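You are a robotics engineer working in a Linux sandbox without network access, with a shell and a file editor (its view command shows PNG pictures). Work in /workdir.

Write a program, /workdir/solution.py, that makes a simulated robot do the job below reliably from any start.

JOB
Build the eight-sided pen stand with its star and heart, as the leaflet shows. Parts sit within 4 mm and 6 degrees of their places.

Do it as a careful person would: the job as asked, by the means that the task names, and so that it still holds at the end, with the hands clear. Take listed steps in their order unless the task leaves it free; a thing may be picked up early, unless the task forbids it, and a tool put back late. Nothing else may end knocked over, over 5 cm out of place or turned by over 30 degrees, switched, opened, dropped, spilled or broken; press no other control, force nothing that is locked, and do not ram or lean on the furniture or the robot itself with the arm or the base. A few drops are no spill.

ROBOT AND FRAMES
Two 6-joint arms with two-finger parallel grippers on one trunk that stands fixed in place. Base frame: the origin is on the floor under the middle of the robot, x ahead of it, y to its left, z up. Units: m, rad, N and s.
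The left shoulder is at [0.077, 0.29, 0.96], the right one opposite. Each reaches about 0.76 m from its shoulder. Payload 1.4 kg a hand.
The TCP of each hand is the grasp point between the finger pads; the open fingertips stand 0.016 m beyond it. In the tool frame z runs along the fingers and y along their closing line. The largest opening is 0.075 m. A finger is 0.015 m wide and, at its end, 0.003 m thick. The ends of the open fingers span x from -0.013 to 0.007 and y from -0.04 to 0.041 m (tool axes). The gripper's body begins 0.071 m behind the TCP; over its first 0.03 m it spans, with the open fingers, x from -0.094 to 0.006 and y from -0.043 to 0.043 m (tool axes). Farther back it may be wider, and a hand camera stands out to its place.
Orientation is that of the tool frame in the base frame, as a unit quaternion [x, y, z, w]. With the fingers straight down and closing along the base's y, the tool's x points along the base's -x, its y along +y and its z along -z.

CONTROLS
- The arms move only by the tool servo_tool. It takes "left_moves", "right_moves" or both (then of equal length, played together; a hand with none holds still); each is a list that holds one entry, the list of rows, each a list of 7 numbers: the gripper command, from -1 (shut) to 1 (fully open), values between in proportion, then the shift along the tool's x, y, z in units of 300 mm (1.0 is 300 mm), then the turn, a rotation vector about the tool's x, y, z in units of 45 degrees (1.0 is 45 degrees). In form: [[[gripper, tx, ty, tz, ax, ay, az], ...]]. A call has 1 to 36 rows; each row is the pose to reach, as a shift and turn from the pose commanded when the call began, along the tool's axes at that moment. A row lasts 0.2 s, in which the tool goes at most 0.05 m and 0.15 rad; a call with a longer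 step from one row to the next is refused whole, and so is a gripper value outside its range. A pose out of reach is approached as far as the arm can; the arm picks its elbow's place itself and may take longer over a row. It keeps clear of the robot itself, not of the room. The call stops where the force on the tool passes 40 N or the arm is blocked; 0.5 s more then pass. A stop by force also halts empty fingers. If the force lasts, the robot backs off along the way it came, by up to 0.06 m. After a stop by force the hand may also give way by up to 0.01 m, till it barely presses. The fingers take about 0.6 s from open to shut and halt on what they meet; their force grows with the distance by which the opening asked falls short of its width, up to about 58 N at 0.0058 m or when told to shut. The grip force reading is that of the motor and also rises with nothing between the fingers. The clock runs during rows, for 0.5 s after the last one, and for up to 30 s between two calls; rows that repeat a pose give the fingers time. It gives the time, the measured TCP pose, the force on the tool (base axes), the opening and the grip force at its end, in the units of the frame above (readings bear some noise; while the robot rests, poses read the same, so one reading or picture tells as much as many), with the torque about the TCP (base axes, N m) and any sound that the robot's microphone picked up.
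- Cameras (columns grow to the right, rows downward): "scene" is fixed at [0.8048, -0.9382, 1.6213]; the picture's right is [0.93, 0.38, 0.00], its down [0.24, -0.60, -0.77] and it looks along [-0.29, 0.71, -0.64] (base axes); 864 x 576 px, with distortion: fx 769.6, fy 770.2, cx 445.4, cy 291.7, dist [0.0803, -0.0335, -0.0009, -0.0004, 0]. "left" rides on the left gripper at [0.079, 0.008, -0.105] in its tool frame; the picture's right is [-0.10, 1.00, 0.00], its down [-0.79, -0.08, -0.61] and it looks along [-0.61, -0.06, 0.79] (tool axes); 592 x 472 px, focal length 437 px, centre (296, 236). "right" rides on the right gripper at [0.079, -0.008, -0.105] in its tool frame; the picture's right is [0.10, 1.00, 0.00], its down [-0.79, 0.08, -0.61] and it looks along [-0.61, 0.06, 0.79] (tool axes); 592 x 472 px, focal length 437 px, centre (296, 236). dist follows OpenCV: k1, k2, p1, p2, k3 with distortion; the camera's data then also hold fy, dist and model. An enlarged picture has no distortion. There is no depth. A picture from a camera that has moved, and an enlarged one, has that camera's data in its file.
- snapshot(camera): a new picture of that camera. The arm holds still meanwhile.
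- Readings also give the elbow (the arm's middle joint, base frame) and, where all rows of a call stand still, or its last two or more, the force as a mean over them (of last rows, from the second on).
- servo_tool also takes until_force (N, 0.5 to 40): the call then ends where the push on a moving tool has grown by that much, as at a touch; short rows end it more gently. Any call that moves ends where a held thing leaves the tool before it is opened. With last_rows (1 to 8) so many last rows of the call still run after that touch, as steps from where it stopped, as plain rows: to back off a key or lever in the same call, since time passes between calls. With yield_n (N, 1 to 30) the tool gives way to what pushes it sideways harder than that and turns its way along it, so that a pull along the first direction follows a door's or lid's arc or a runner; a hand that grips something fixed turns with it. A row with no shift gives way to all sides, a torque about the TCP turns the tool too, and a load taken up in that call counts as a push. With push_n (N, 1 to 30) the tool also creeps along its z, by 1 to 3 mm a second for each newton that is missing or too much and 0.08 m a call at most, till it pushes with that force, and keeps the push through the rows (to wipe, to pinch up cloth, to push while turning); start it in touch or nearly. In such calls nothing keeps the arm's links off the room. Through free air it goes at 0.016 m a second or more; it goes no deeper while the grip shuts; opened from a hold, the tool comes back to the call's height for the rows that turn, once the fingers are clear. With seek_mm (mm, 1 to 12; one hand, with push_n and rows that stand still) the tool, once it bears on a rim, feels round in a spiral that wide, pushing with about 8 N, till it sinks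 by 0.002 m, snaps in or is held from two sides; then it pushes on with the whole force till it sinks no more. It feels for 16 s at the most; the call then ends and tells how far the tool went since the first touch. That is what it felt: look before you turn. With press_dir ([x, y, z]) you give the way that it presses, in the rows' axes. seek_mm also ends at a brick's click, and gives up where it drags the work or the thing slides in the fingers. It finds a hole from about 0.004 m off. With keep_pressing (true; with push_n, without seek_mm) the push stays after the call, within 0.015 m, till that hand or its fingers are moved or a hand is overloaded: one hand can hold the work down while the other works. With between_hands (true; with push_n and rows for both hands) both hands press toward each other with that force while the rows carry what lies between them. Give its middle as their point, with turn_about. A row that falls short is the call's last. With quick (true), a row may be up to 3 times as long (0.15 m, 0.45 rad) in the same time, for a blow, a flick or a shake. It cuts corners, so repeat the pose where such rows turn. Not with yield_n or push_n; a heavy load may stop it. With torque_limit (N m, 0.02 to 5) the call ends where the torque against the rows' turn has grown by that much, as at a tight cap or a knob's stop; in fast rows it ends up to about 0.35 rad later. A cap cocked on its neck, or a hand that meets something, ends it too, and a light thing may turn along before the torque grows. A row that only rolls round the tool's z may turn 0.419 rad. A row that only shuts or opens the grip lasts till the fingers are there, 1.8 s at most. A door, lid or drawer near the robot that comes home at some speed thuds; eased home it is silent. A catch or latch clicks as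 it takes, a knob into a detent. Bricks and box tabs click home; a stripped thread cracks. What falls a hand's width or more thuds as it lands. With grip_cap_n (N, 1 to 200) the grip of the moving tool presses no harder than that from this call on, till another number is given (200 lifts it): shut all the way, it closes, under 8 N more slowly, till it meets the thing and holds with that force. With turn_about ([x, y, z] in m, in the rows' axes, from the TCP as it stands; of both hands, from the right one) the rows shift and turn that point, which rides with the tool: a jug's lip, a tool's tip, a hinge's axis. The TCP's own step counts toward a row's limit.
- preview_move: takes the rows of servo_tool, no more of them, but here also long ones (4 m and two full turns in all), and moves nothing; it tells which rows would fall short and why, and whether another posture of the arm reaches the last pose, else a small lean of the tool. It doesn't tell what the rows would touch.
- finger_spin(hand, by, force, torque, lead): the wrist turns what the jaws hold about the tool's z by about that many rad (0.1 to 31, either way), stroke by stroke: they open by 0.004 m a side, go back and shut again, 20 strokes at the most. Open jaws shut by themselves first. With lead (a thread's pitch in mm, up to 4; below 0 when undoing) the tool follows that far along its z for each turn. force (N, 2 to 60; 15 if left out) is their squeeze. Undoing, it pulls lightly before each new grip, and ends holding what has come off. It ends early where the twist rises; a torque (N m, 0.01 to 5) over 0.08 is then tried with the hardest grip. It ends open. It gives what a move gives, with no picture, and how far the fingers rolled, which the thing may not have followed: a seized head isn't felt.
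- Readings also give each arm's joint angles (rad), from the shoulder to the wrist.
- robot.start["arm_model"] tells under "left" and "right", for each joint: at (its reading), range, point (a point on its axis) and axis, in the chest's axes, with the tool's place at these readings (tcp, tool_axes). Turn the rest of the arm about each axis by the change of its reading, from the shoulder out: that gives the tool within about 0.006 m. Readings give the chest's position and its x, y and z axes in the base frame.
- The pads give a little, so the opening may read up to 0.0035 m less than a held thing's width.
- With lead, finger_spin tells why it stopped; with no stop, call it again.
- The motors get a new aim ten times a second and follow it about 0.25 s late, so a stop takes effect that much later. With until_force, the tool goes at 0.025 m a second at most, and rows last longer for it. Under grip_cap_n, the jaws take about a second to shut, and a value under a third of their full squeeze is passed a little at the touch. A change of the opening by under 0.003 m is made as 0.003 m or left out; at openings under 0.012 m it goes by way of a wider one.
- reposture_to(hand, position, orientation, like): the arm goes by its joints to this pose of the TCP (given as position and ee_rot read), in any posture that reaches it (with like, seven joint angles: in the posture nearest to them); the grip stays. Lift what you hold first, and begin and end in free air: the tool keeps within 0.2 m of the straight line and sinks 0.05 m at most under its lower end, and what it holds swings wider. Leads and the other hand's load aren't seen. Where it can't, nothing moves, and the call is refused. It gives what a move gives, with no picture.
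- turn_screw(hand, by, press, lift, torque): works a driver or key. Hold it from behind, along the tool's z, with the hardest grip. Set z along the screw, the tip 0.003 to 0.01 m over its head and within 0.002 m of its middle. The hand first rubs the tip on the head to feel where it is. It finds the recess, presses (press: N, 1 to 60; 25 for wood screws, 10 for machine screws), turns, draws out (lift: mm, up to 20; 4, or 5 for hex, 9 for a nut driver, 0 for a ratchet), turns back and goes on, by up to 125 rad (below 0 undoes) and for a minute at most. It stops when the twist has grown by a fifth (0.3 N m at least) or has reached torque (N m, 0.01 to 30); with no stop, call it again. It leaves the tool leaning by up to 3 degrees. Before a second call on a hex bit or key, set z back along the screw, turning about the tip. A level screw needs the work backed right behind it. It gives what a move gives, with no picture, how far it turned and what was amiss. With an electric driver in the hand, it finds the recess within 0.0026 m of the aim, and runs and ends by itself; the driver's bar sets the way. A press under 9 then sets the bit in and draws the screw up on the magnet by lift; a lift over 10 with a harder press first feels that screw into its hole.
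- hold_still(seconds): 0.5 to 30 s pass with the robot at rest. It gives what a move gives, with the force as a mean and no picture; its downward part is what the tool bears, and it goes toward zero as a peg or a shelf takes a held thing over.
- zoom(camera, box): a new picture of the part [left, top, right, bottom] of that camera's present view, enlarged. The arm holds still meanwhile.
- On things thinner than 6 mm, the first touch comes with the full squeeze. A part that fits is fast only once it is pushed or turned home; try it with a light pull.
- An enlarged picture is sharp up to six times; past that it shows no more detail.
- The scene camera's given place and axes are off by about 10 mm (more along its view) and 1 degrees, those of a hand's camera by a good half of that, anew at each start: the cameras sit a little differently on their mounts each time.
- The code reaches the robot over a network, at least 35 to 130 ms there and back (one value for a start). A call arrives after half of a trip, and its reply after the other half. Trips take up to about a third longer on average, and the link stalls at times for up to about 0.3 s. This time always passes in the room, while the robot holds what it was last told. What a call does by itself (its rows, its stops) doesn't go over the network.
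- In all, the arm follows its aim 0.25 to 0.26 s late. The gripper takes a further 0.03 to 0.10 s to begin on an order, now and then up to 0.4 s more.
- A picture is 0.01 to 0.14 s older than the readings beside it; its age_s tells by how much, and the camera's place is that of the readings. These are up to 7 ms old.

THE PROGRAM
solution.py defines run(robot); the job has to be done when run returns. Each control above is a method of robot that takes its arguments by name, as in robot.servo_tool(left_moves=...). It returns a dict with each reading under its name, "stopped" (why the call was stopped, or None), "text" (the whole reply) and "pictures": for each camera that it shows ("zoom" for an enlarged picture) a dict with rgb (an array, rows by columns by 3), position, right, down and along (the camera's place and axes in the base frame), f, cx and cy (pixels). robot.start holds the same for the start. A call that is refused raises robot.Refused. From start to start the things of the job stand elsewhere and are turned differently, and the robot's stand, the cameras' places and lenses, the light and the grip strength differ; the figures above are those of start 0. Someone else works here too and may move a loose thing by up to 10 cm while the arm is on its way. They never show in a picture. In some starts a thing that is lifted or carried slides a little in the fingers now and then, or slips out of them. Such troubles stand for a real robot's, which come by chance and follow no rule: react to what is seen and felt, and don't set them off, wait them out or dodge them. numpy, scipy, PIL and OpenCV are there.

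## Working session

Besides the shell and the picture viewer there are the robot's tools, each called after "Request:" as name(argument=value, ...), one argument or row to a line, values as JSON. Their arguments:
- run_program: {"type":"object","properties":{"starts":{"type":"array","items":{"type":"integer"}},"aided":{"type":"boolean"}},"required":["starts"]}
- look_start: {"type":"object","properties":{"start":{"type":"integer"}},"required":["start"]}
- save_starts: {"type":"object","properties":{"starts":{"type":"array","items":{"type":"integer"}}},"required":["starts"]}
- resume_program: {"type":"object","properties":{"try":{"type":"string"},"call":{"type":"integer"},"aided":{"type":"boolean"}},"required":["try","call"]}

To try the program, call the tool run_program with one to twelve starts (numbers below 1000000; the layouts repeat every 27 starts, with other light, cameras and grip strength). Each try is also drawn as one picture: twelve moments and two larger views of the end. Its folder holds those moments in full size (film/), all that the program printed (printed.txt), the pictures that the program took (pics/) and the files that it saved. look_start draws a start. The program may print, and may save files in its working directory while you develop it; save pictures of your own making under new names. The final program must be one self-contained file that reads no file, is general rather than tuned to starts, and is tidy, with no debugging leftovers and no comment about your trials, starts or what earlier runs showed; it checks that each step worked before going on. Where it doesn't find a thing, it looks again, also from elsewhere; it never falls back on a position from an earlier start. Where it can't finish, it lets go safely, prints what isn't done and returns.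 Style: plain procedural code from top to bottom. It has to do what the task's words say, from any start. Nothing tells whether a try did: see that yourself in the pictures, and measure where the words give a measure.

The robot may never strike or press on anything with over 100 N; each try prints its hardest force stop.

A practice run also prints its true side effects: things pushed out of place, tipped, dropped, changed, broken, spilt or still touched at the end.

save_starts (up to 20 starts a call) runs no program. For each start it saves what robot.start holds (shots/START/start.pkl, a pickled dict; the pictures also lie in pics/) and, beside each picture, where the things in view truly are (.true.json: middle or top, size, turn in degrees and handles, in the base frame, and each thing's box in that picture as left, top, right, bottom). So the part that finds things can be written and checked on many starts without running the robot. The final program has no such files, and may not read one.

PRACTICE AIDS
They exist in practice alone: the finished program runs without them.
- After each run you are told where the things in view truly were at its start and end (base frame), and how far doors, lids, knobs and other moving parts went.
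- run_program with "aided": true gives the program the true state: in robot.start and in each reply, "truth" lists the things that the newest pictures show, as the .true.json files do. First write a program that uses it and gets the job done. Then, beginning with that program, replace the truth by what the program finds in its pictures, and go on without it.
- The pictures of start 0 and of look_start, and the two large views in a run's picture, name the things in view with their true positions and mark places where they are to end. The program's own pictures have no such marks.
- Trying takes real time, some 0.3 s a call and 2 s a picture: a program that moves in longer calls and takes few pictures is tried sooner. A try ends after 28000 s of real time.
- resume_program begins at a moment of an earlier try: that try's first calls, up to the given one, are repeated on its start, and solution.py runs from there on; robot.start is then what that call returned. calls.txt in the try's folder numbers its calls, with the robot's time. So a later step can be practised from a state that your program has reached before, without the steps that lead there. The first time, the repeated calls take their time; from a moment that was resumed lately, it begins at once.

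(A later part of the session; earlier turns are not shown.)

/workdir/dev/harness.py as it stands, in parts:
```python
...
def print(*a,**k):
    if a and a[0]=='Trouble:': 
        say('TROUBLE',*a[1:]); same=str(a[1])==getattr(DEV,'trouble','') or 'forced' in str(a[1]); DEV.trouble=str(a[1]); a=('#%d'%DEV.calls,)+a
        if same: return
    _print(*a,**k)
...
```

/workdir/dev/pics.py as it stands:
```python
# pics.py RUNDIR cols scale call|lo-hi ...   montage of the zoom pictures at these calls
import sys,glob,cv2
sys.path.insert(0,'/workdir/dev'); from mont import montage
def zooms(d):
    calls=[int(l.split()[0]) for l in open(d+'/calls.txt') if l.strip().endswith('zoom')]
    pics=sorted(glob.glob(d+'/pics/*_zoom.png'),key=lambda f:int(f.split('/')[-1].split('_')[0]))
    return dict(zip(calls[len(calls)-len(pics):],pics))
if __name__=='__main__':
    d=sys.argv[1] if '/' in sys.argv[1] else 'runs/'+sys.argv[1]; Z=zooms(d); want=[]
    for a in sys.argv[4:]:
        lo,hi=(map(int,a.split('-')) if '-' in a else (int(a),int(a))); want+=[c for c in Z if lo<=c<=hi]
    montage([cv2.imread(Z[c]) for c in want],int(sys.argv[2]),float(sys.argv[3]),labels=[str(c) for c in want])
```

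```bash
cd /workdir && python3 dev/pics.py 086_start373 4 0.55 217-236 && cat dev/mont.py | head -30; ls runs/086_start373/film
```

```text
import sys,glob,cv2,numpy as np
def montage(ims,cols,scale=1.0,out='/workdir/tmp/m.png',labels=None):
    H=int(max(i.shape[0] for i in ims)*scale); W=int(max(i.shape[1] for i in ims)*scale)
    rows=(len(ims)+cols-1)//cols
    M=np.zeros((rows*H,cols*W,3),np.uint8)
    for k,i in enumerate(ims):
        s=min(H/i.shape[0],W/i.shape[1])
        i=cv2.resize(i,None,fx=s,fy=s,interpolation=cv2.INTER_AREA)[:H,:W].copy()
        if labels: cv2.putText(i,labels[k],(4,16),0,0.5,(0,0,0),3); cv2.putText(i,labels[k],(4,16),0,0.5,(0,255,255),1)
        M[k//cols*H:k//cols*H+i.shape[0],k%cols*W:k%cols*W+i.shape[1]]=i
    cv2.imwrite(out,M)
if __name__=='__main__':
    fs=sys.argv[3:]
    montage([cv2.imread(f) for f in fs],int(sys.argv[1]),float(sys.argv[2]),labels=[f.split('/')[-1][:-4] for f in fs])
00_0s.png
01_35s.png
02_55s.png
03_80s.png
04_100s.png
05_134s.png
06_165s.png
07_211s.png
08_245s.png
09_309s.png
10_369s.png
11_455s.png
```

```bash
cd /workdir && cat src/d_arm.py src/e_robot.py src/f_space.py
```

```text
# ---------------------------------------------------------------- the arms' geometry and its errors

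SIDE = dict(right=1, left=-1)
JOINT_LOW = np.array([-2.583, -1.536, 0.035, -1.536, 0.035, -2.059])
JOINT_HIGH = np.array([3.019, 2.059, 3.054, 1.536, 3.107, 2.059])
UPPER_ARM, FOREARM, FOREARM_SET, WRIST_LINK = 0.264, 0.245, 0.06, 0.074
TCP_FROM_WRIST = np.array([0.044, 0, 0.1663])
# An arm's errors: six joint offsets, the shift and turn of its camera, the shift and turn of its foot.
ERROR_SPREAD = np.r_[[0.04] * 6, [0.006] * 3, [0.01] * 3, [0.015] * 3, [0.004] * 3]


def shoulder(hand):
    return np.array([0.06, -0.3 * SIDE[hand], 0.96])


def about(axis, angle, position=(0, 0, 0)):
    """A pose at a position, turned about the x (0), y (1) or z (2) axis."""
    result = np.eye(4)
    i, j = (axis + 1) % 3, (axis + 2) % 3
    result[i, i] = result[j, j] = np.cos(angle)
    result[j, i], result[i, j] = np.sin(angle), -np.sin(angle)
    result[:3, 3] = position
    return result


def forward(hand, q):
    side = SIDE[hand]
    return (about(2, side * q[0], shoulder(hand)) @ about(1, q[1], (0.02, 0, 0)) @ about(1, q[2], (0, 0, UPPER_ARM))
            @ about(1, q[3], (-FOREARM_SET, 0, FOREARM)) @ about(0, side * (q[4] - np.pi / 2), (0, 0, WRIST_LINK))
            @ about(2, side * q[5]) @ pose(TCP_FROM_WRIST))


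def backward(hand, frame):
    """The joint angles for a tool pose, and how much farther the elbow could stretch."""
    side = SIDE[hand]
    wrist = frame[:3, 3] - frame[:3, :3] @ TCP_FROM_WRIST - shoulder(hand)
    bearing = np.arctan2(wrist[1], wrist[0])
    axes = (about(2, -bearing) @ frame)[:3, :3]
    pitch = np.arctan2(axes[0, 2], axes[2, 2]) % (2 * np.pi)
    out = np.hypot(*wrist[:2]) - 0.02 - WRIST_LINK * np.sin(pitch)
    high = wrist[2] - WRIST_LINK * np.cos(pitch)
    lower, kink = np.hypot(FOREARM, FOREARM_SET), np.arctan2(FOREARM_SET, FOREARM)
    bend = np.arccos(np.clip((out ** 2 + high ** 2 - UPPER_ARM ** 2 - lower ** 2) / (2 * UPPER_ARM * lower), -1, 1))
    lift = np.arctan2(out, high) - np.arctan2(lower * np.sin(bend), UPPER_ARM + lower * np.cos(bend))
    q = [side * bearing, lift, bend + kink, pitch - lift - bend - kink,
         np.pi / 2 + side * np.arcsin(np.clip(-axes[1, 2], -1, 1)), side * np.arctan2(axes[1, 0], axes[1, 1])]
    return np.array(q), UPPER_ARM + lower - np.hypot(out, high)


def foot_of(errors):
    return pose(errors[12:15], rot(errors[15:18]))


def true_tool(hand, q, errors):
    return foot_of(errors) @ forward(hand, q + errors[:6])


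def link_points(hand, q):
    """Points along the upper arm and the forearm."""
    upper = about(2, SIDE[hand] * q[0], shoulder(hand)) @ about(1, q[1], (0.02, 0, 0))
    lower = upper @ about(1, q[2], (0, 0, UPPER_ARM)) @ shift(x=-FOREARM_SET)
    return np.vstack([carry(link, np.outer(np.linspace(0, UPPER_ARM, 16), UP)) for link in (upper, lower)])


def true_mount(mount, errors):
    return mount @ pose(errors[6:9], rot(errors[9:12]))


# ---------------------------------------------------------------- moving the arms

job = SimpleNamespace()
SHAKE = np.array([0.012, 0.03, -0.03, 0.025, 0.012, 0.012])
LAG = np.array([0.0042, 0.017, 0.012, 0.014, 0.0075, 0.005])
FULL_OPENING = 0.075


class Stuck(Exception):
    """A step cannot be finished."""


def call(control, **arguments):
    reply = getattr(job.robot, control)(**arguments)
    if "left_position" in reply:
        job.reading = reply
    return reply


def read_tool(hand):
    return pose(job.reading[hand + "_position"], Rotation.from_quat(job.reading[hand + "_ee_rot"]).as_matrix())


def joints(hand):
    return backward(hand, read_tool(hand))[0]


def tool_at(hand, q):
    return true_tool(hand, q, job.arms[hand].errors)


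def tool(hand):
    return tool_at(hand, joints(hand))


def opening(hand):
    return job.reading[hand + "_width"]


def joints_for(hand, frame):
    """The joint readings at which the tool truly has this pose, and the margin (m) by which it is in reach."""
    errors = job.arms[hand].errors
    q, slack = backward(hand, inv(foot_of(errors)) @ frame)
    q = q - errors[:6]
    wrist = carry(frame, -TCP_FROM_WRIST)[:2]
    off_body = min(np.hypot(*(wrist - shoulder(hand)[:2])) - 0.17, np.hypot(*wrist) - 0.19)
    stretch = backward(hand, forward(hand, q))[1] if q[2] > 0.3 else -0.01
    return q, min(slack, stretch, 0.1 * np.minimum(q - JOINT_LOW, JOINT_HIGH - q).min(), off_body)


def in_reach(hand, frames):
    return all(joints_for(hand, frame)[1] > 6 * MM for frame in frames)


def hand_pose(point, heading, tilt):
    """The TCP at a point; the fingers, leaning by tilt from straight down, point along the heading and close across it."""
    return pose(point) @ turn(z=heading) @ turn(y=-tilt) @ np.diag([-1.0, 1, -1, 1])


def bearing(hand, point):
    return np.arctan2(*(point - shoulder(hand))[1::-1])


def send(hand, commands, **options):
    """Sends joint angles as rows."""
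    arm = job.arms[hand]
    while len(commands):
        steps = [inv(forward(hand, arm.sent)) @ forward(hand, q) for q in commands[:36]]
        count = next((k for k, step in enumerate(steps) if np.linalg.norm(rotvec(step)) > 2.6), len(steps))
        rows = [[float(x) for x in (arm.grip, *step[:3, 3] / 0.3, *rotvec(step) / (45 * DEG))] for step in steps[:count]]
        reply = call("servo_tool", **{hand + "_moves": [rows]}, **options)
        arm.sent, commands = commands[count - 1], commands[count:]
        if reply["stopped"] or "out of reach" in reply["text"]:
            for each in job.arms if reply["stopped"] else [hand]:
                job.arms[each].aim = job.arms[each].sent = joints(each)
            if "left the tool" in reply["text"]:
                arm.load = None
            raise Stuck(f"the {hand} arm was stopped: {reply['stopped'] or 'out of reach'}")


def play(hand, path):
    """Moves along joint angles, each joint led by what its friction holds back."""
    arm = job.arms[hand]
    lead, commands = arm.sent - arm.sag - arm.aim, []
    for q in path:
        lead = np.clip(lead + np.clip(4 * (q - arm.aim), -0.6 * LAG, 0.6 * LAG), -LAG, LAG)
        commands.append(q + lead + arm.sag)
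        arm.aim = q
    send(hand, commands)


def eased(count):
    return (1 - np.cos(np.pi * np.arange(1, count + 1) / count)) / 2


def gap_between(first, second):
    return np.linalg.norm((second - first)[:3, 3]), np.linalg.norm(rotvec(inv(first) @ second))


def between(first, second, part):
    return pose(first[:3, 3] + part * (second - first)[:3, 3], first[:3, :3] @ rot(part * rotvec(inv(first) @ second)))


def paced(hand, curve, pace):
    """Joint angles along a curve (from 0 to 1), eased, with at most pace (m) or 3 * pace (rad) a row."""
    frames = [forward(hand, curve(part)) for part in np.linspace(0, 1, 21)]
    fastest = max(max(far, turned / 3) for far, turned in map(gap_between, frames, frames[1:])) * 20
    return [curve(part) for part in eased(max(2, int(np.ceil(fastest * np.pi / 2 / pace))))]


def straight(hand, start, goal, pace):
    first = tool_at(hand, start)
    return paced(hand, lambda part: joints_for(hand, between(first, goal, part))[0], pace)


def step_through(hand, *goals, pace=0.003):
    """Moves through these poses in short, even steps."""
    start, path = tool_at(hand, job.arms[hand].aim), []
    for goal in goals:
        far, turned = gap_between(start, goal)
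        count = max(3, int(np.ceil(max(far, turned / 3) / pace)))
        path += [joints_for(hand, between(start, goal, (k + 1) / count))[0] for k in range(count)]
        start = goal
    play(hand, path)


def nudge(hand, goal):
    """Moves to a nearby pose from where the tool has really got to."""
    job.arms[hand].aim = joints(hand)
    step_through(hand, goal, pace=0.002)


def shaken(q, strength=1.0, count=18):
    """Commands that wiggle ever less about a posture, so that the joints' friction doesn't hold them off it."""
    return [q + SHAKE * strength * (-1) ** k * (1 - k / count) for k in range(count + 1)]


def settle(hand, goal, within_mm=1.5, tries=2):
    """Brings the tool to a nearby pose in spite of the friction."""
    arm = job.arms[hand]
    wanted = joints_for(hand, goal)[0]
    for _ in range(tries):
        send(hand, [q + arm.sag for q in straight(hand, arm.aim, goal, 0.012) + shaken(wanted)])
        arm.aim = joints(hand)
        far, turned = gap_between(tool(hand), goal)
        arm.sag = np.clip(arm.sag + 0.4 * (wanted - arm.aim), -0.04, 0.04)
        if max(far, 0.1 * turned) < within_mm * MM:
            return


def grip(hand, width, force=200, rows=4):
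    """Sets the fingers' opening and the most that they squeeze. Gives the opening that they reach."""
    arm = job.arms[hand]
    arm.grip = float(np.clip(2 * width / FULL_OPENING - 1, -1, 1))
    send(hand, [arm.sent] * rows, grip_cap_n=force)
    return opening(hand)


# ---------------------------------------------------------------- keeping clear of things

HULLS = dict(
    base=[prism(box(-104, 52, -52, 52), 0, 13, 0), prism(box(-94, -62, -42, 42), 0, 29, 0),
          prism(circle(45.5, 8), 0, 29, 0), prism(circle(26, 8), 0, 41, 0)],
    holder=SHAPES["holder"], rim=[prism(circle(43.3, 8), 0, 18, 0)],
    liner=[prism(circle(29, 12), 0, 72, 0)], tipped=[prism(circle(29, 12), 0, 72, 0, ON_SIDE)],
    star=[prism(box(-5, 5, -2, 2), 0, 90, 0), prism(box(-26, 26, -2.5, 2.5), 88, 137, 0)],
    heart=[prism(box(-5, 5, -2, 2), 0, 45, 0), prism(box(-20, 20, -2.5, 2.5), 42, 77, 0)],
    **{kind: [prism(box(-10, 10, -2, 2), 0, 114, 0)] for kind in ("plain", "green", "stave")})
BLADE = [(15.5, -6), (8, -13), (0, -21), (-10, -31), (-20, -42), (-33, -60), (-44, -97)]


def hand_points(hand, width):
    """Points on the fingers, the gripper's body, the wrist and the camera, in the tool's axes."""
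    points = [(x, side * (width / MM / 2 + thick), z) for z, edge in BLADE for side in (-1, 1)
              for x in np.linspace(edge, 5.5, int(2 - edge / 16)) for thick in (0, 3 + 0.33 * (15.5 - z))]
    points += [(x, y, z) for x in np.linspace(-97, 7, 6) for y in np.linspace(-43, 43, 5) for z in (-56, -85)]
    points += [(x, y, z) for x, y in circle(29, 8, (-44, 0)) for z in (-110, -135, -160, -190)]
    points += [(x, -0.1 * x * SIDE[hand], -124) for x in range(0, 71, 10)]
    points += [(91, -9 * SIDE[hand], -121) + rot((0, -37.7 * DEG, 0)) @ spot for spot in product((-10, 0, 10), repeat=3)]
    return np.array(points) * MM


def hull_points(things):
    return np.vstack([carry(frame, hull["points"][::4]) for kind, frame in things for hull in HULLS[kind]])


def gaps_to(points, things):
    """How far each point is at least from the things."""
    gaps = np.full(len(points), 0.2)
    for kind, frame in things:
        for hull in HULLS[kind]:
            near = np.flatnonzero(np.linalg.norm(points - carry(frame, hull["middle"]), axis=1) < hull["radius"] + 0.05)
            planes = hull["planes"] @ inv(frame)
            gaps[near] = np.minimum(gaps[near], (points[near] @ planes[:, :3].T + planes[:, 3]).max(1))
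    return gaps


def other_hand(hand):
    return "left" if hand == "right" else "right"


def things_of(names):
    return [(job.kinds[name], job.poses[name]) for name in names]


def standing(*but):
    """The names of the things whose place is known, apart from those in a hand."""
    return [name for name in job.poses if name not in but and all(name != arm.load for arm in job.arms.values())]


def group_of(name):
    """A thing and what stands in it."""
    return [name] + [other for other in standing() if job.stands_in.get(other) == name]


def loaded_points(hand, width):
    arm = job.arms[hand]
    load = [hull_points([(job.kinds[arm.load], arm.hold)])] if arm.load else []
    return np.vstack([hand_points(hand, width)] + load)


def clearances(hand, frames, width, but=()):
    """For each tool pose, the least gap from the hand and its load to the things, the table and the other hand."""
    own = loaded_points(hand, width)
    points = np.vstack([carry(frame, own) for frame in frames])
    other = other_hand(hand)
    neighbour = cKDTree(carry(tool(other), loaded_points(other, opening(other))))
    gaps = np.minimum(gaps_to(points, things_of(standing(*but))), points[:, 2] - TABLE)
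    gaps = np.minimum(gaps, neighbour.query(points, distance_upper_bound=0.08)[0] - 0.025)
    return gaps.reshape(len(frames), -1).min(1)


def raised(hand, frame, height, back):
    """The pose lifted, and drawn toward the shoulder by back or by as much more as its reach asks."""
    inward = -turn(z=bearing(hand, frame[:3, 3]))[:3, 0]
    choices = [pose(height * UP + inward * (back + more)) @ frame for more in np.arange(0, 0.2, 0.01)]
    return next((choice for choice in choices if joints_for(hand, choice)[1] > 0.003), frame)


def travel(hand, goal, pace=0.04):
    """Goes to a pose in free air, over or round what is in the way. An arm that hangs below its aim gets more room on the way."""
    arm = job.arms[hand]
    start, width = tool_at(hand, arm.aim), opening(hand)
    droop = max(start[2, 3] - tool(hand)[2, 3], 0)
    if joints_for(hand, goal)[1] < 0:
        raise Stuck(f"the {hand} hand cannot reach a pose that it needs")
    needed = min(0.02, clearances(hand, [start, goal], width).min() - 2 * MM)
    routes = []
    for level, back in [(0, 0)] + [(level, back) for back in (0, 0.06, 0.14) for level in (0.86, 0.9, 0.94, 0.98, 1.02)]:
        ends = [raised(hand, end, max(level - end[2, 3], 0), back) for end in (start, goal)]
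        first, last = (joints_for(hand, end)[0] for end in ends)
        route = paced(hand, lambda part: first + part * (last - first), pace)
        if level:
            route = straight(hand, arm.aim, ends[0], 0.6 * pace) + route + straight(hand, last, goal, 0.6 * pace)
        else:
            route = paced(hand, lambda part: arm.aim + part * (joints_for(hand, goal)[0] - arm.aim), pace)
        frames = [tool_at(hand, a + part * (b - a)) for a, b in zip([arm.aim] + route, route) for part in (1 / 3, 2 / 3, 1)]
        sunk = [lifted(frame, -min(2 * droop, *(np.hypot(*(frame - end)[:2, 3]) for end in (start, goal)))) for frame in frames]
        routes.append((clearances(hand, frames + sunk, width).min(), route))
        if routes[-1][0] >= needed:
            break
    gap, route = max(routes, key=lambda entry: entry[0])
    if gap < min(needed, 4 * MM):
        raise Stuck(f"the {hand} hand finds no free way")
    play(hand, route)
```

View /workdir/tmp/m.png

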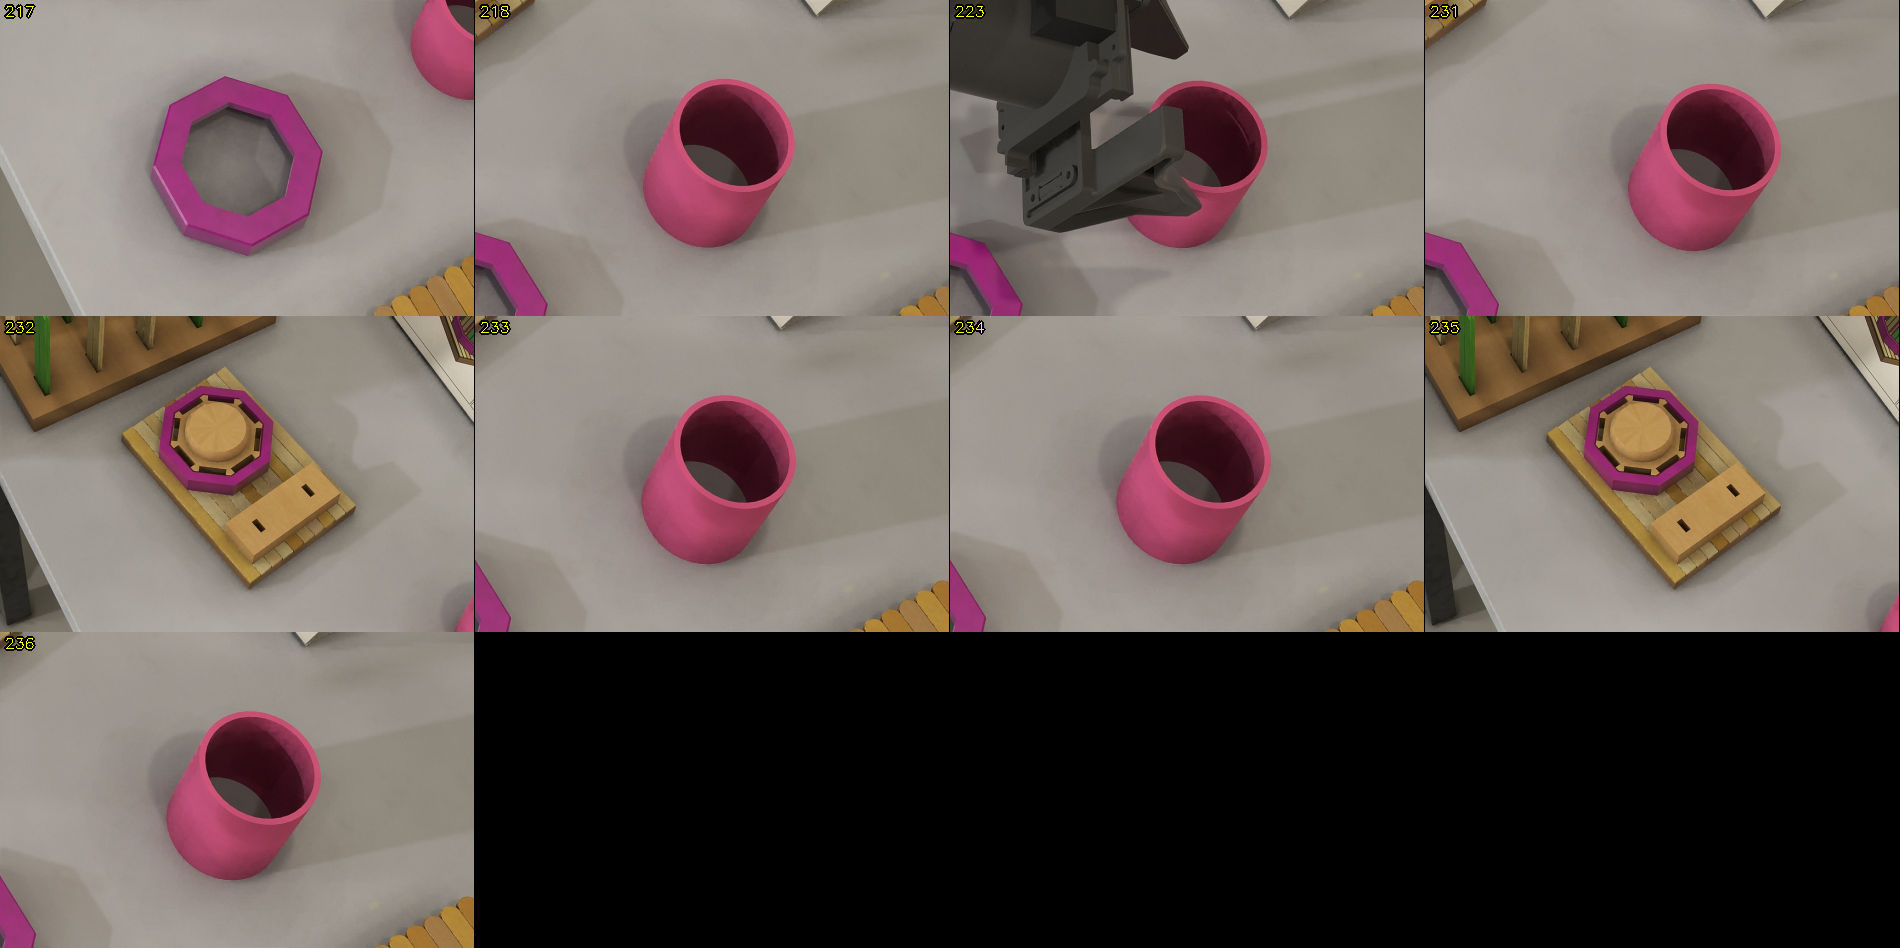

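```bash
cd /workdir && cat src/g_look.py src/h_start.py src/y_run.py; cat dev/replay.py; cat tmp/k373.py
```

```text
# ---------------------------------------------------------------- looking, and learning the arms' errors

FINGERTIPS = np.array([(4.5, -39.5, 16), (4.5, 40.5, 16)]) * MM
CLEAR_RAY = np.array([-np.sin(21 * DEG), 0, np.cos(21 * DEG)])
LEVEL = [0.02, 0.02, 1e-6, 1e-5, 1e-5, 10 * DEG]
KEY_COLOUR = dict(holder=WOOD, base=MAGENTA, rim=MAGENTA, liner=PINK, tipped=PINK, plain=PALE, green=GREEN, star=YELLOW, heart=RED)
PERIOD = dict(holder=2 * np.pi, base=2 * np.pi, rim=45 * DEG, liner=1 * DEG,
              **dict.fromkeys(("tipped", "plain", "green", "star", "heart"), np.pi))


def camera_pose(camera):
    if camera == "scene":
        return job.scene_camera
    arm = job.arms[camera]
    return tool(camera) @ true_mount(arm.mount, arm.errors)


def darken_links(view):
    """Counts the arms' white links in a view as dark, like the rest of the robot. What shows beside them is spared."""
    links = np.zeros_like(view["classes"])
    for point in np.vstack([link_points(hand, joints(hand)) for hand in job.arms]):
        depth = carry(inv(view["camera"]), point)[2]
        if depth > 0.06:
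            cv2.circle(links, project(view, point).astype(int).tolist(), int(0.055 * view["f"] / depth), 1, -1)
    beside_colour = cv2.dilate((view["classes"] > DARK).astype(np.uint8), np.ones((17, 17)))
    view["classes"][links > beside_colour] = DARK


def is_hidden(view, things):
    """Whether the robot covers most of the things."""
    return np.mean(classes_at(view, project(view, points_of(things))) == DARK) > 0.7


def look(camera, points=None, margin=0.0):
    """A view of these points with a margin (m) round them, or of all that the camera sees."""
    whole = dict(job.lenses[camera], camera=camera_pose(camera))
    low, high = np.zeros(2), whole["size"].astype(float)
    if points is not None:
        pixels = np.clip(project(whole, points), low, high)
        pad = 6 + margin * whole["f"] / np.linalg.norm(np.mean(points, 0) - whole["camera"][:3, 3])
        half = high * np.clip(((np.ptp(pixels, axis=0) + 2 * pad) / high).max(), 1 / 6, 1) / 2
        middle = np.clip((pixels.min(0) + pixels.max(0)) / 2, half, high - half)
        low, high = middle - half, middle + half
    reply = call("zoom", camera=camera, box=[int(round(x)) for x in (*low, *high)])
    view = dict(make_view(reply["pictures"]["zoom"], whole["white"]), camera=camera_pose(camera))
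    if camera == "scene" and points is not None:
        darken_links(view)
    return view


def view_pose(hand, target, heading, tilt, distance):
    """A tool pose from which the hand's camera sees the target clear of the fingers."""
    frame = hand_pose(target, heading, tilt)
    return frame @ pose(-job.arms[hand].mount[:3, 3] - distance * CLEAR_RAY)


def misfit_of(hand, sighting, errors):
    """How far the camera was seen to be from where these errors put it, as shifts and turns in units of their usual size."""
    q, camera, point = sighting
    slip = true_tool(hand, q, errors) @ true_mount(job.arms[hand].mount, errors) @ inv(camera)
    return np.r_[(carry(slip, point) - point) / MM, rotvec(slip) / (0.4 * DEG)]


def calibrate(hand):
    """Fits the arm's errors to where its camera was seen to be, and to where it sees its own fingertips."""
    arm = job.arms[hand]

    def misfits(errors):
        found = [errors / ERROR_SPREAD] + [misfit_of(hand, sighting, errors) for sighting in arm.sightings]
        if arm.tips is not None:
            seen = carry(inv(true_mount(arm.mount, errors)), FINGERTIPS)
            found.append((seen[:, :2] / seen[:, 2:] - arm.tips).ravel() / 0.002)
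        return np.concatenate(found)

    arm.errors = least_squares(misfits, arm.errors, x_scale=ERROR_SPREAD, loss="soft_l1", f_scale=2.0, max_nfev=8).x


def find_fingertips(hand, view):
    """Where the open fingers end in the hand's own picture, as directions; None if they don't stand out."""
    own = dict(view, camera=true_mount(job.arms[hand].mount, job.arms[hand].errors))
    _, patches = cv2.connectedComponents((view["classes"] == DARK).astype(np.uint8))
    tips = []
    for tip in FINGERTIPS:
        column, row = project(own, tip + (-10 * MM, 0.2 * tip[1], -40 * MM)).astype(int)
        rows, columns = np.nonzero((patches == patches[row, column]) & (patches > 0))
        near = np.abs(columns - project(own, tip)[0]) < 50
        if not near.any():
            return None
        top = near & (rows <= rows[near].min() + 1)
        tips.append((columns[top].mean(), rows[near].min()))
        if np.ptp(columns[top]) > 12 or np.linalg.norm(tips[-1] - project(own, tip)) > 60:
            return None
    return (np.array(tips) - view["centre"]) / view["f"]


def sight(hand, view, names, doubt):
    """Learns from a hand's view of things whose places are known. Gives whether they matched."""
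    things = things_of(names)
    if aim_camera(view, things, things_of(standing(*names)), doubt) < 0.4:
        return False
    points = points_of(things)
    point = points[within(view, project(view, points))].mean(0)
    arm = job.arms[hand]
    arm.sightings = arm.sightings[:6] + arm.sightings[6:][-12:] + [(joints(hand), view["camera"], point)]
    calibrate(hand)
    return True


def learn_arm(hand, names):
    """Views the things from several sides to learn the arm's errors. A view that disagrees with the rest is left out."""
    arm = job.arms[hand]
    target = np.mean([job.poses[name][:3, 3] for name in names[:2]], 0) + 0.04 * UP
    tips = []
    for swing, tilt, distance in ((0, 10, 0.33), (50, 15, 0.33), (25, 30, 0.36), (-25, 25, 0.36), (-55, 5, 0.33), (0, 25, 0.31)):
        goals = [view_pose(hand, target, bearing(hand, target) + swing * DEG, (tilt + more) * DEG, distance)
                 for more in (0, 10, -10, 20, -20, 30, 40)]
        goals = [goal for goal in goals if joints_for(hand, goal)[1] > 0.01 and clearances(hand, [goal], FULL_OPENING)[0] > 0.045]
        if not goals:
            continue
        travel(hand, goals[0])
        view = look(hand)
        tips += [found for found in [find_fingertips(hand, view)] if found is not None]
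        arm.tips = np.median(tips, 0) if tips else None
        sight(hand, view, names, 0.03 if arm.sightings else 0.06)
    if len(arm.sightings) < 3 or arm.tips is None:
        raise Stuck(f"the {hand} camera does not make out the parts")
    misfits = [np.linalg.norm(misfit_of(hand, sighting, arm.errors)) for sighting in arm.sightings]
    if max(misfits) > 6 and len(misfits) > 3:
        del arm.sightings[np.argmax(misfits)]
        calibrate(hand)


def displace(names, motion):
    for name in names:
        job.poses[name] = motion @ job.poses[name]


def refit(name, doubt, spread=LEVEL):
    """Measures a thing on the table, and what stands in it, near its last known place. Gives whether it is there."""
    names = group_of(name)
    things, others = things_of(names), things_of(standing(*names))
    view = look("scene", points_of(things), doubt + 0.01)
    step = slide_level(view, things, others, doubt)[0] if doubt > 4 * MM else np.eye(4)
    things = moved(step, things)
    if name == "base":
        things, others = things[:1], others + things[1:]
    motion, share = fit([view], things, others, reaches_for(min(doubt, 0.015)), spread)
    there = share > (0.7 if job.kinds[name] == "liner" else 0.5) and not is_hidden(view, things)
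    if there:
        displace(names, motion @ step)
    return there


def hand_sees(hand, name):
    """Whether a hand's camera shows a thing at its last known place."""
    names = group_of(name)
    view = look(hand, points_of(things_of(names)), 0.02)
    share = aim_camera(view, things_of(names), things_of(standing(*names)), 8 * MM)
    seen = camera_pose(hand) @ inv(view["camera"]) @ job.poses[name]
    return share > 0.6 and gap_between(seen, job.poses[name])[0] < 8 * MM


def is_in_place(name):
    """Whether a thing is still where it was. If the robot hides it from the scene camera, the hands' cameras tell."""
    before, things = job.poses[name], things_of(group_of(name))
    if refit(name, 0.02):
        return gap_between(before, job.poses[name])[0] <= 5 * MM
    return is_hidden(look("scene", points_of(things), 0.03), things) and any(hand_sees(hand, name) for hand in job.arms)


def outlooks():
    """Gives each camera as it stands, then the left one from above the work, if that hand is free."""
    yield from job.lenses
    target = job.focus + (0.06, 0.03, 0)
    goals = [view_pose("left", target, bearing("left", target), tilt * DEG, 0.35) for tilt in range(0, 41, 5)]
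    goals = [goal for goal in goals if in_reach("left", [goal]) and clearances("left", [goal], FULL_OPENING)[0] > 0.045]
    if goals and not job.arms["left"].load:
        travel("left", goals[0])
        yield "left"


def find(name, spread=LEVEL):
    """Searches for a thing, and what stands in it, from one outlook after another. Gives whether it is found."""
    names, kind = group_of(name), job.kinds[name]
    before = {member: job.poses[member] for member in names}
    for camera in outlooks():
        for guess in search(look(camera), things_of(names), things_of(standing(*names)), KEY_COLOUR[kind], PERIOD[kind])[:3]:
            displace(names, guess)
            if refit(name, 0.015 if camera == "scene" else 0.04, spread):
                return True
            job.poses.update(before)
    return False


def locate(name):
    """Makes sure of where a thing on the table is. If it doesn't show there, the hands first get out of the view."""
    if refit(name, 0.02):
        return
    for hand in job.arms:
        park(hand)
    if not refit(name, 0.02) and not find(name):
        raise Stuck(f"the {name} is not to be seen")


# ---------------------------------------------------------------- getting ready

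STAVES = [f"stave {k}" for k in range(8)]


def begin(robot):
    """Sets up what is known of the job: as yet only the cameras and the arms."""
    job.robot, job.reading = robot, robot.start
    job.arms, job.lenses, job.poses, job.kinds, job.stands_in, job.holds = {}, {}, {}, {}, {}, {}
    job.fitted, job.misses = set(), []
    job.focus = np.array([0.55, -0.1, TABLE])
    for camera in ("scene", "left", "right"):
        picture = robot.start["pictures"][camera]
        white = white_of(picture["rgb"])
        view = make_view(picture, white)
        job.lenses[camera] = dict(white=white, f=view["f"], centre=view["centre"], size=view["size"])
        if camera == "scene":
            job.scene_camera = view["camera"]
        else:
            job.arms[camera] = SimpleNamespace(
                aim=joints(camera), sent=joints(camera), grip=1.0, sag=np.zeros(6), errors=np.zeros(len(ERROR_SPREAD)),
                load=None, hold=None, mount=inv(read_tool(camera)) @ view["camera"], sightings=[], tips=None)


def park(hand):
    """Draws a hand back, out of the other's way, with its camera on the place of the work."""
    arm = job.arms[hand]
    spot = shoulder(hand) + 0.26 * turn(z=-18 * DEG)[:3, 0] + 0.04 * UP
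    goal = hand_pose(spot, np.arctan2(*(job.focus - spot)[1::-1]), 15 * DEG)
    if gap_between(tool_at(hand, arm.aim), goal)[0] > 0.02:
        travel(hand, goal)
    if not arm.load and opening(hand) < 0.07:
        grip(hand, FULL_OPENING)


def find_holder():
    """Finds the holder, and by it corrects the scene camera and tells the plain staves from the green ones."""
    names = ["holder", "star", "heart"] + STAVES
    for name, (kind, frame) in zip(names, full_holder(shift(z=TABLE))):
        job.kinds[name], job.poses[name] = kind, frame
    job.stands_in = {name: "holder" for name in names[1:]}
    if not find("holder", [0.02, 0.02, 0.01, 1 * DEG, 1 * DEG, 10 * DEG]):
        raise Stuck("the holder is not to be seen")
    seen = job.poses["holder"]
    levelling = about(2, yaw_of(seen), (*seen[:2, 3], TABLE)) @ inv(seen)
    job.scene_camera = levelling @ job.scene_camera
    displace(names, levelling)
    view = look("scene", points_of(things_of(names)), 0.01)
    aim_camera(view, things_of(names), [], 0.015)
    job.scene_camera = view["camera"]
    upper_half = np.outer(np.arange(70, 110, 4) * MM, UP)
    greenness = [np.mean(classes_at(view, project(view, carry(job.poses[name], upper_half))) == GREEN) for name in STAVES]
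    for rank, k in enumerate(np.argsort(greenness)):
        job.kinds[STAVES[k]] = "plain" if rank < 4 else "green"


def survey():
    """Finds all parts and the free part of the table, then learns each arm's errors."""
    job.poses.clear()
    park("right")
    park("left")
    find_holder()
    for name in ("liner", "base", "rim"):
        job.kinds[name], job.poses[name] = name, shift(z=TABLE)
        if not find(name):
            raise Stuck(f"the {name} is not to be seen")
    job.room = map_table(look("scene"), things_of(standing()))
    choose_work_place()
    for hand in ("left", "right"):
        learn_arm(hand, ["holder", "base", "liner"] + group_of("holder")[1:])
        park(hand)


def run(robot):
    begin(robot)
    not_done = []
    for task, step, arguments in STEPS:
        if not_done or not attempt(step, arguments):
            not_done.append(task)
    if not attempt(finish, ()):
        not_done.append("draw the hands clear")
    print("Not done: " + "; ".join(not_done) if not_done else "The pen stand is built.")
exec(open('dev/lib.py').read())
from pics import zooms
import re
def load_ck(d,step):
    vars(job).update(pickle.load(open(glob.glob(f'{d}/ck_*_s{step}.pkl')[0],'rb')))
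def load_view(d,n,camera):
    f=zooms(d)[n]; p=json.load(open(f[:-3]+'json')); p['rgb']=cv2.imread(f)[...,::-1]
    v=make_view(p,job.lenses[camera]['white'])
    if camera=='scene': v['camera']=job.scene_camera.copy()
    return v
def pstr(F): return '(%.1f %.1f %.1f | %.1f %.1f %.1f)'%(*(F[:3,3]*1000),*(rotvec(F)/DEG))
exec(open('dev/drylib.py').read())
setup(373)
job.poses['base']=pose((0.596,-0.059,TABLE))@turn(z=149*DEG)@shift(0.026,0,0)
job.poses['liner']=pose((0.773,-0.147,TABLE)); job.poses['rim']=pose((0.601,-0.22,TABLE))@turn(z=46*DEG)
print(job.arms['right'].errors)
for g in grasps_on('right','liner'):
    P=[g,lifted(g,0.03)]
    print('t%.0f h%.0f slack %.0f'%(tilt_of(g)/DEG,heading_of(g)/DEG,min(joints_for('right',f)[1] for f in P)/MM),'gap all %.0f'%(clearances('right',P,0.075,['liner']).min()/MM),'no rim %.0f'%(clearances('right',P,0.075,['liner','rim']).min()/MM),'no base %.0f'%(clearances('right',P,0.075,['liner','base']).min()/MM))
try:
    for aim,step,args in STEPS[1:3]: step(*args); NOTE.append('|')
except Stuck as e: NOTE.append('STUCK '+str(e))
print(NOTE)
```

```bash
cd /workdir && diff final_v9.py runs/086_start373/solution.py; cat dev/drylib.py | head -80; ls runs/083_start373 | head -30; cat runs/083_start373/printed.txt | head -30
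```

```text
2044a2045,2058
> 
> 
> _run, _set_aside = run, set_aside
> 
> 
> def set_aside(name, path, keep_clear=None):
>     print("aside", name, "to make way" if keep_clear is not None else "")
>     _set_aside(name, path, keep_clear)
> 
> 
> def run(robot):
>     start = dict(robot.hold_still(seconds=0.5))
>     start["pictures"] = {c: robot.snapshot(camera=c)["pictures"][c] for c in ("scene", "left", "right")}
>     _run(SimpleNamespace(start=start, Refused=robot.Refused, **{n: getattr(robot, n) for n in ("servo_tool", "zoom", "snapshot", "hold_still")}))
# dry run of the planning on saved layouts, with ideal arms and no vision
exec(open('dev/lib.py').read())
class Fake:
    class Refused(Exception): pass
NOTE=[]; CNT=[0,0]
def setq(hand,q):
    T=forward(hand,q); job.reading[hand+'_position']=T[:3,3]; job.reading[hand+'_ee_rot']=Rotation.from_matrix(T[:3,:3]).as_quat()
def send(hand,commands,**o):
    a=job.arms[hand]; CNT[0]+=1+len(commands)//37; CNT[1]+=len(commands)
    prev=a.sent
    for q in commands:
        f,t=gap_between(forward(hand,prev),forward(hand,q))
        if f>.05 or t>.15: NOTE.append('LONG %.3f %.2f'%(f,t))
        if q[2]<0.27 or (q<JOINT_LOW).any() or (q>JOINT_HIGH).any(): 
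            import traceback; m='LIMIT(%s %s)'%([f.name for f in traceback.extract_stack()][-4:-2],np.flatnonzero((q<JOINT_LOW)|(q>JOINT_HIGH)))
            if m not in NOTE: NOTE.append(m)
        prev=q
    a.sent=commands[-1]; setq(hand,a.sent)
LAG=LAG*0
def grip(hand,width,force=200,rows=4):
    CNT[0]+=1
    job.reading[hand+'_width']=width if width else W[0]; job.arms[hand].grip=2*width/FULL_OPENING-1; return opening(hand)
def camgap(hand,grasp,name):
    own=hand_points(hand,0.03); own=own[own[:,0]>0.03]; g=min(gaps_to(carry(lifted(grasp,h),own),things_of(standing(name))).min() for h in (0,0.02,0.04,0.06,0.08))
    return '(c%.0f)'%(g/MM) if g<0.015 else ''
_cg=choose_grasp
def choose_grasp(hand,name,spot):
    g=_cg(hand,name,spot)
    if g is not None:
        kind=job.kinds[name]; width,lean=GRIPS[kind][0]*MM,STICKS[kind][2]*DEG if kind in STICKS else 0
        hold=inv(g)@as_taken(name,g); place=facing(hand,name,hold,spot); P=[g,lifted(g,0.03)]+[x@inv(hold) for x in (place,lifted(place,0.02),lifted(place,0.035)@turn(y=lean))]
        sl=min(joints_for(hand,f)[1] for f in P); gp=min(clearances(hand,P[:2],width,[name]).min(),clearances(hand,P[2:],width,[name]+(group_of('base') if name in STAVES else [])).min())
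        if sl<0.010 or gp<0.004: NOTE.append('[%s t%.0f s%.0f g%.0f]'%(name,tilt_of(g)/DEG,sl/MM,gp/MM))
    return g
W=[0]; _pinch=pinch
def pinch(hand,name,grasp,wide,width,force):
    W[0]=width; NOTE.append('%s:%d/%d'%(name.replace('stave ','s')[:4],round(np.arccos(-grasp[2,2])/DEG),round(wrap(heading_of(grasp)-bearing(hand,grasp[:3,3]))/DEG))+('e' if width==0.019 else '')+camgap(hand,grasp,name)); _pinch(hand,name,grasp,wide,width,force)
def refit(*a,**k): return True
def is_in_place(n): return True
def measure(hand,name,frame,*a): return frame
def stave_outside(r): return False
_sa=set_aside
def set_aside(name,path,*a): NOTE.append('ASIDE'); _sa(name,path,*a); NOTE.append('->%.2f,%.2f'%tuple(job.poses[name][:2,3]))
_sb=slide_base
PATHS=[]
def slide_base(c,path): PATHS.append(path); _sb(c,path)

import copy
def setup(s):
    NOTE.clear(); PATHS.clear(); CNT[:]=[0,0]
    tr=truth_of(s); TT=true_things(tr); T=dict(TT); H=T['holder']
    st=pickle.load(open(f'shots/{s}/start.pkl','rb')); pic=st['pictures']['scene']
    r=Fake(); r.start=st; begin(r); job.reading=dict(job.reading); job.reading.pop('pictures',None)
    for f in sorted(glob.glob('runs/0[3-6]*/ck_*_s1.pkl'),reverse=True):
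        if int(f.split('/')[1].split('start')[1])%27==s%27:
            ck=pickle.load(open(f,'rb'))
            d=np.mean([T[n][:3,3]-ck['poses'][n][:3,3] for n in ('base','liner','rim')],0)
            for h,a in ck['arms'].items(): job.arms[h].errors[:6]=a.errors[:6]; job.arms[h].errors[12:]=a.errors[12:]; job.arms[h].errors[12:14]+=d[:2]
            break
    v=make_view(pic,white_of(pic['rgb'])); aim_camera(v,TT,[],0.05); aim_camera(v,TT,[],0.01); job.room=map_table(v,TT)
    names=['holder','star','heart']+STAVES
    for n,(k,F) in zip(names,full_holder(H)):
        job.poses[n]=F; job.kinds[n]=k if k!='stave' else min((t for t in TT if t[0] in('plain','green')),key=lambda t:np.linalg.norm(t[1][:3,3]-F[:3,3]))[0]
    job.stands_in={n:'holder' for n in names[1:]}
    for n in('liner','base','rim'): job.kinds[n]=n; job.poses[n]=T[n]
    choose_work_place(); park('right'); park('left')
def save_state(): return copy.deepcopy({k:v for k,v in vars(job).items() if k!='robot'})
def load_state(d): vars(job).update(copy.deepcopy(d))
calls.txt
film
film.png
pics
printed.txt
solution.py
Trouble: the right arm was stopped: stopped in row 15 (right hand): the held thing left the tool; the commanded pose is now the measured one
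Trouble: the liner is not where it was
Trouble: there is no place in reach for the liner
Trouble: there is no place in reach for the liner
Trouble: there is no place in reach for the liner
Trouble: there is no place in reach for the liner
Trouble: there is no place in reach for the liner
Trouble: there is no place in reach for the liner
Trouble: there is no place in reach for the liner
Not done: put on the liner; set stave 1; set stave 2; set stave 3; set stave 4; set stave 5; set stave 6; set stave 7; set stave 8; put on the rim; set the star; set the heart; make sure that the star still stands straight
```

```bash
cd /workdir && cat > solution.py <<'EOF'
import numpy as np
from scipy.spatial.transform import Rotation
def show(tag, r):
    R = Rotation.from_quat(r["right_ee_rot"]).as_matrix()
    print(tag, r["right_position"], "z", R[:, 2].round(3), "w", r["right_width"], "F", r["right_ft_force"], "q", r["right_joint angles"] if "right_joint angles" in r else "")
def run(robot):
    show("start", robot.start)
    print(robot.start["text"][:1200])
    robot.zoom(camera="scene", box=[560, 360, 704, 456])
    robot.zoom(camera="scene", box=[500, 320, 788, 512])
    robot.snapshot(camera="right")
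    robot.snapshot(camera="left")
    for g in (0.7, 0.5, 0.3):
        r = robot.servo_tool(right_moves=[[[g, 0, 0, 0, 0, 0, 0]] * 3], grip_cap_n=8)
        show("grip %.1f" % g, r)
        robot.zoom(camera="scene", box=[560, 360, 704, 456])
        robot.snapshot(camera="right")
EOF
```

```text
(no output)
```

Request:
resume_program(
  try="086_start373",
  call=225,
)

```text
start 373: the program ran to its end; ended at 416 s after 13 calls; force stops 0; side effects: ps liner is still touched; picture: runs/087_start373/film.png
truly, at the start (base frame, m): pen stand base middle [0.627, -0.002, 0.76], turned -147.0 degrees; card liner middle [0.7, -0.202, 0.776], turned 149.0 degrees; eight-sided rim middle [0.492, -0.115, 0.749], turned 84.0 degrees; card star middle [0.501, 0.127, 0.814], turned -43.0 degrees; card heart middle [0.544, 0.085, 0.784], turned -43.0 degrees; plain stave middle [0.374, -0.013, 0.803], turned -43.0 degrees; green stave middle [0.406, 0.021, 0.803], turned -43.0 degrees; plain stave middle [0.445, -0.016, 0.803], turned -43.0 degrees; green stave middle [0.414, -0.05, 0.803], turned -43.0 degrees; plain stave middle [0.477, 0.017, 0.803], turned -43.0 degrees; green stave middle [0.437, 0.054, 0.803], turned -43.0 degrees; plain stave middle [0.469, 0.088, 0.803], turned -43.0 degrees; green stave middle [0.508, 0.051, 0.803], turned -43.0 degrees; stave holder middle [0.455, 0.034, 0.75], turned -43.0 degrees
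truly, at the end (base frame, m): pen stand base middle [0.578, -0.071, 0.76], turned 145.0 degrees; card liner middle [0.776, -0.147, 0.776], turned 157.0 degrees; eight-sided rim middle [0.673, -0.249, 0.749], turned 46.0 degrees; card star middle [0.501, 0.127, 0.814], turned -43.0 degrees; card heart middle [0.544, 0.085, 0.784], turned -43.0 degrees; plain stave middle [0.374, -0.013, 0.803], turned -43.0 degrees; green stave middle [0.406, 0.021, 0.803], turned -43.0 degrees; plain stave middle [0.445, -0.016, 0.803], turned -43.0 degrees; green stave middle [0.414, -0.05, 0.803], turned -43.0 degrees; plain stave middle [0.477, 0.017, 0.803], turned -43.0 degrees; green stave middle [0.437, 0.054, 0.803], turned -43.0 degrees; plain stave middle [0.469, 0.088, 0.803], turned -43.0 degrees; green stave middle [0.508, 0.051, 0.803], turned -43.0 degrees; roof half middle [0.832, -0.314, 0.755], turned -135.0 degrees; roof half middle [0.92, -0.226, 0.755], turned -135.0 degrees; ridge beam middle [0.762, -0.384, 0.753], turned -48.0 degrees
start [0.7675, -0.1562, 0.7743] z [ 0.873  0.212 -0.438] w 0.0747 F [-7.4, -2.0, 1.4] q [0.197, 1.466, 0.0, 0.62, -0.059, 1.534, -0.079]
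clock: 409.9
left_position: [0.3261, 0.2022, 1.0069]
left_ee_rot: [0.422, 0.891, -0.058, 0.155]
left_ft_force: [1.4, 0.0, -0.2]
left_torque: [0.02, -0.01, 0.05]
left_width: 0.075
left_grasp_force: 0.1
left_joint angles: [0.344, -0.084, 0.0, 1.792, 1.134, 1.426, -0.52]
left_elbow: [0.058, 0.301, 1.223]
right_position: [0.7675, -0.1562, 0.7743]
right_ee_rot: [-0.126, 0.839, 0.047, 0.528]
right_ft_force: [-7.4, -2.0, 1.4]
right_torque: [-0.04, -0.1, -0.01]
right_width: 0.0747
right_grasp_force: 0.1
right_joint angles: [0.197, 1.466, 0.0, 0.62, -0.059, 1.534, -0.079]
right_elbow: [0.337, -0.2452, 0.988]
right joints allow a turn about the tool's z of: [2.094, -1.92]
chest position: [0.0002, -0.0002, 0.96]
chest axes: [[1.0, 0.0, 0.0], [0.0, 1.0, 0.0], [0.0, 0.0, 1.0]]
grip 0.7 [0.7681, -0.1559, 0.7743] z [ 0.873  0.212 -0.438] w 0.0647 F [-2.7, -0.6, 1.1] q [0.197, 1.473, 0.0, 0.606, -0.054, 1.534, -0.079]
grip 0.5 [0.7676, -0.156, 0.7742] z [ 0.873  0.212 -0.438] w 0.0578 F [-2.2, -0.8, 0.6] q [0.197, 1.468, 0.0, 0.616, -0.059, 1.534, -0.079]
grip 0.3 [0.7678, -0.1561, 0.7743] z [ 0.873  0.213 -0.438] w 0.048 F [-2.2, -0.6, 0.2] q [0.197, 1.466, 0.0, 0.618, -0.059, 1.534, -0.079]
```

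```bash
cd /workdir && cp final_v9.py solution.py; ls runs/087_start373/pics; python3 dev/mont.py 4 0.75 $(ls runs/087_start373/pics/*.png | tail -10)
```

```text
265_zoom.json
265_zoom.png
266_zoom.json
266_zoom.png
267_right.json
267_right.png
268_left.json
268_left.png
270_zoom.json
270_zoom.png
271_right.json
271_right.png
273_zoom.json
273_zoom.png
274_right.json
274_right.png
276_zoom.json
276_zoom.png
277_right.json
277_right.png
```

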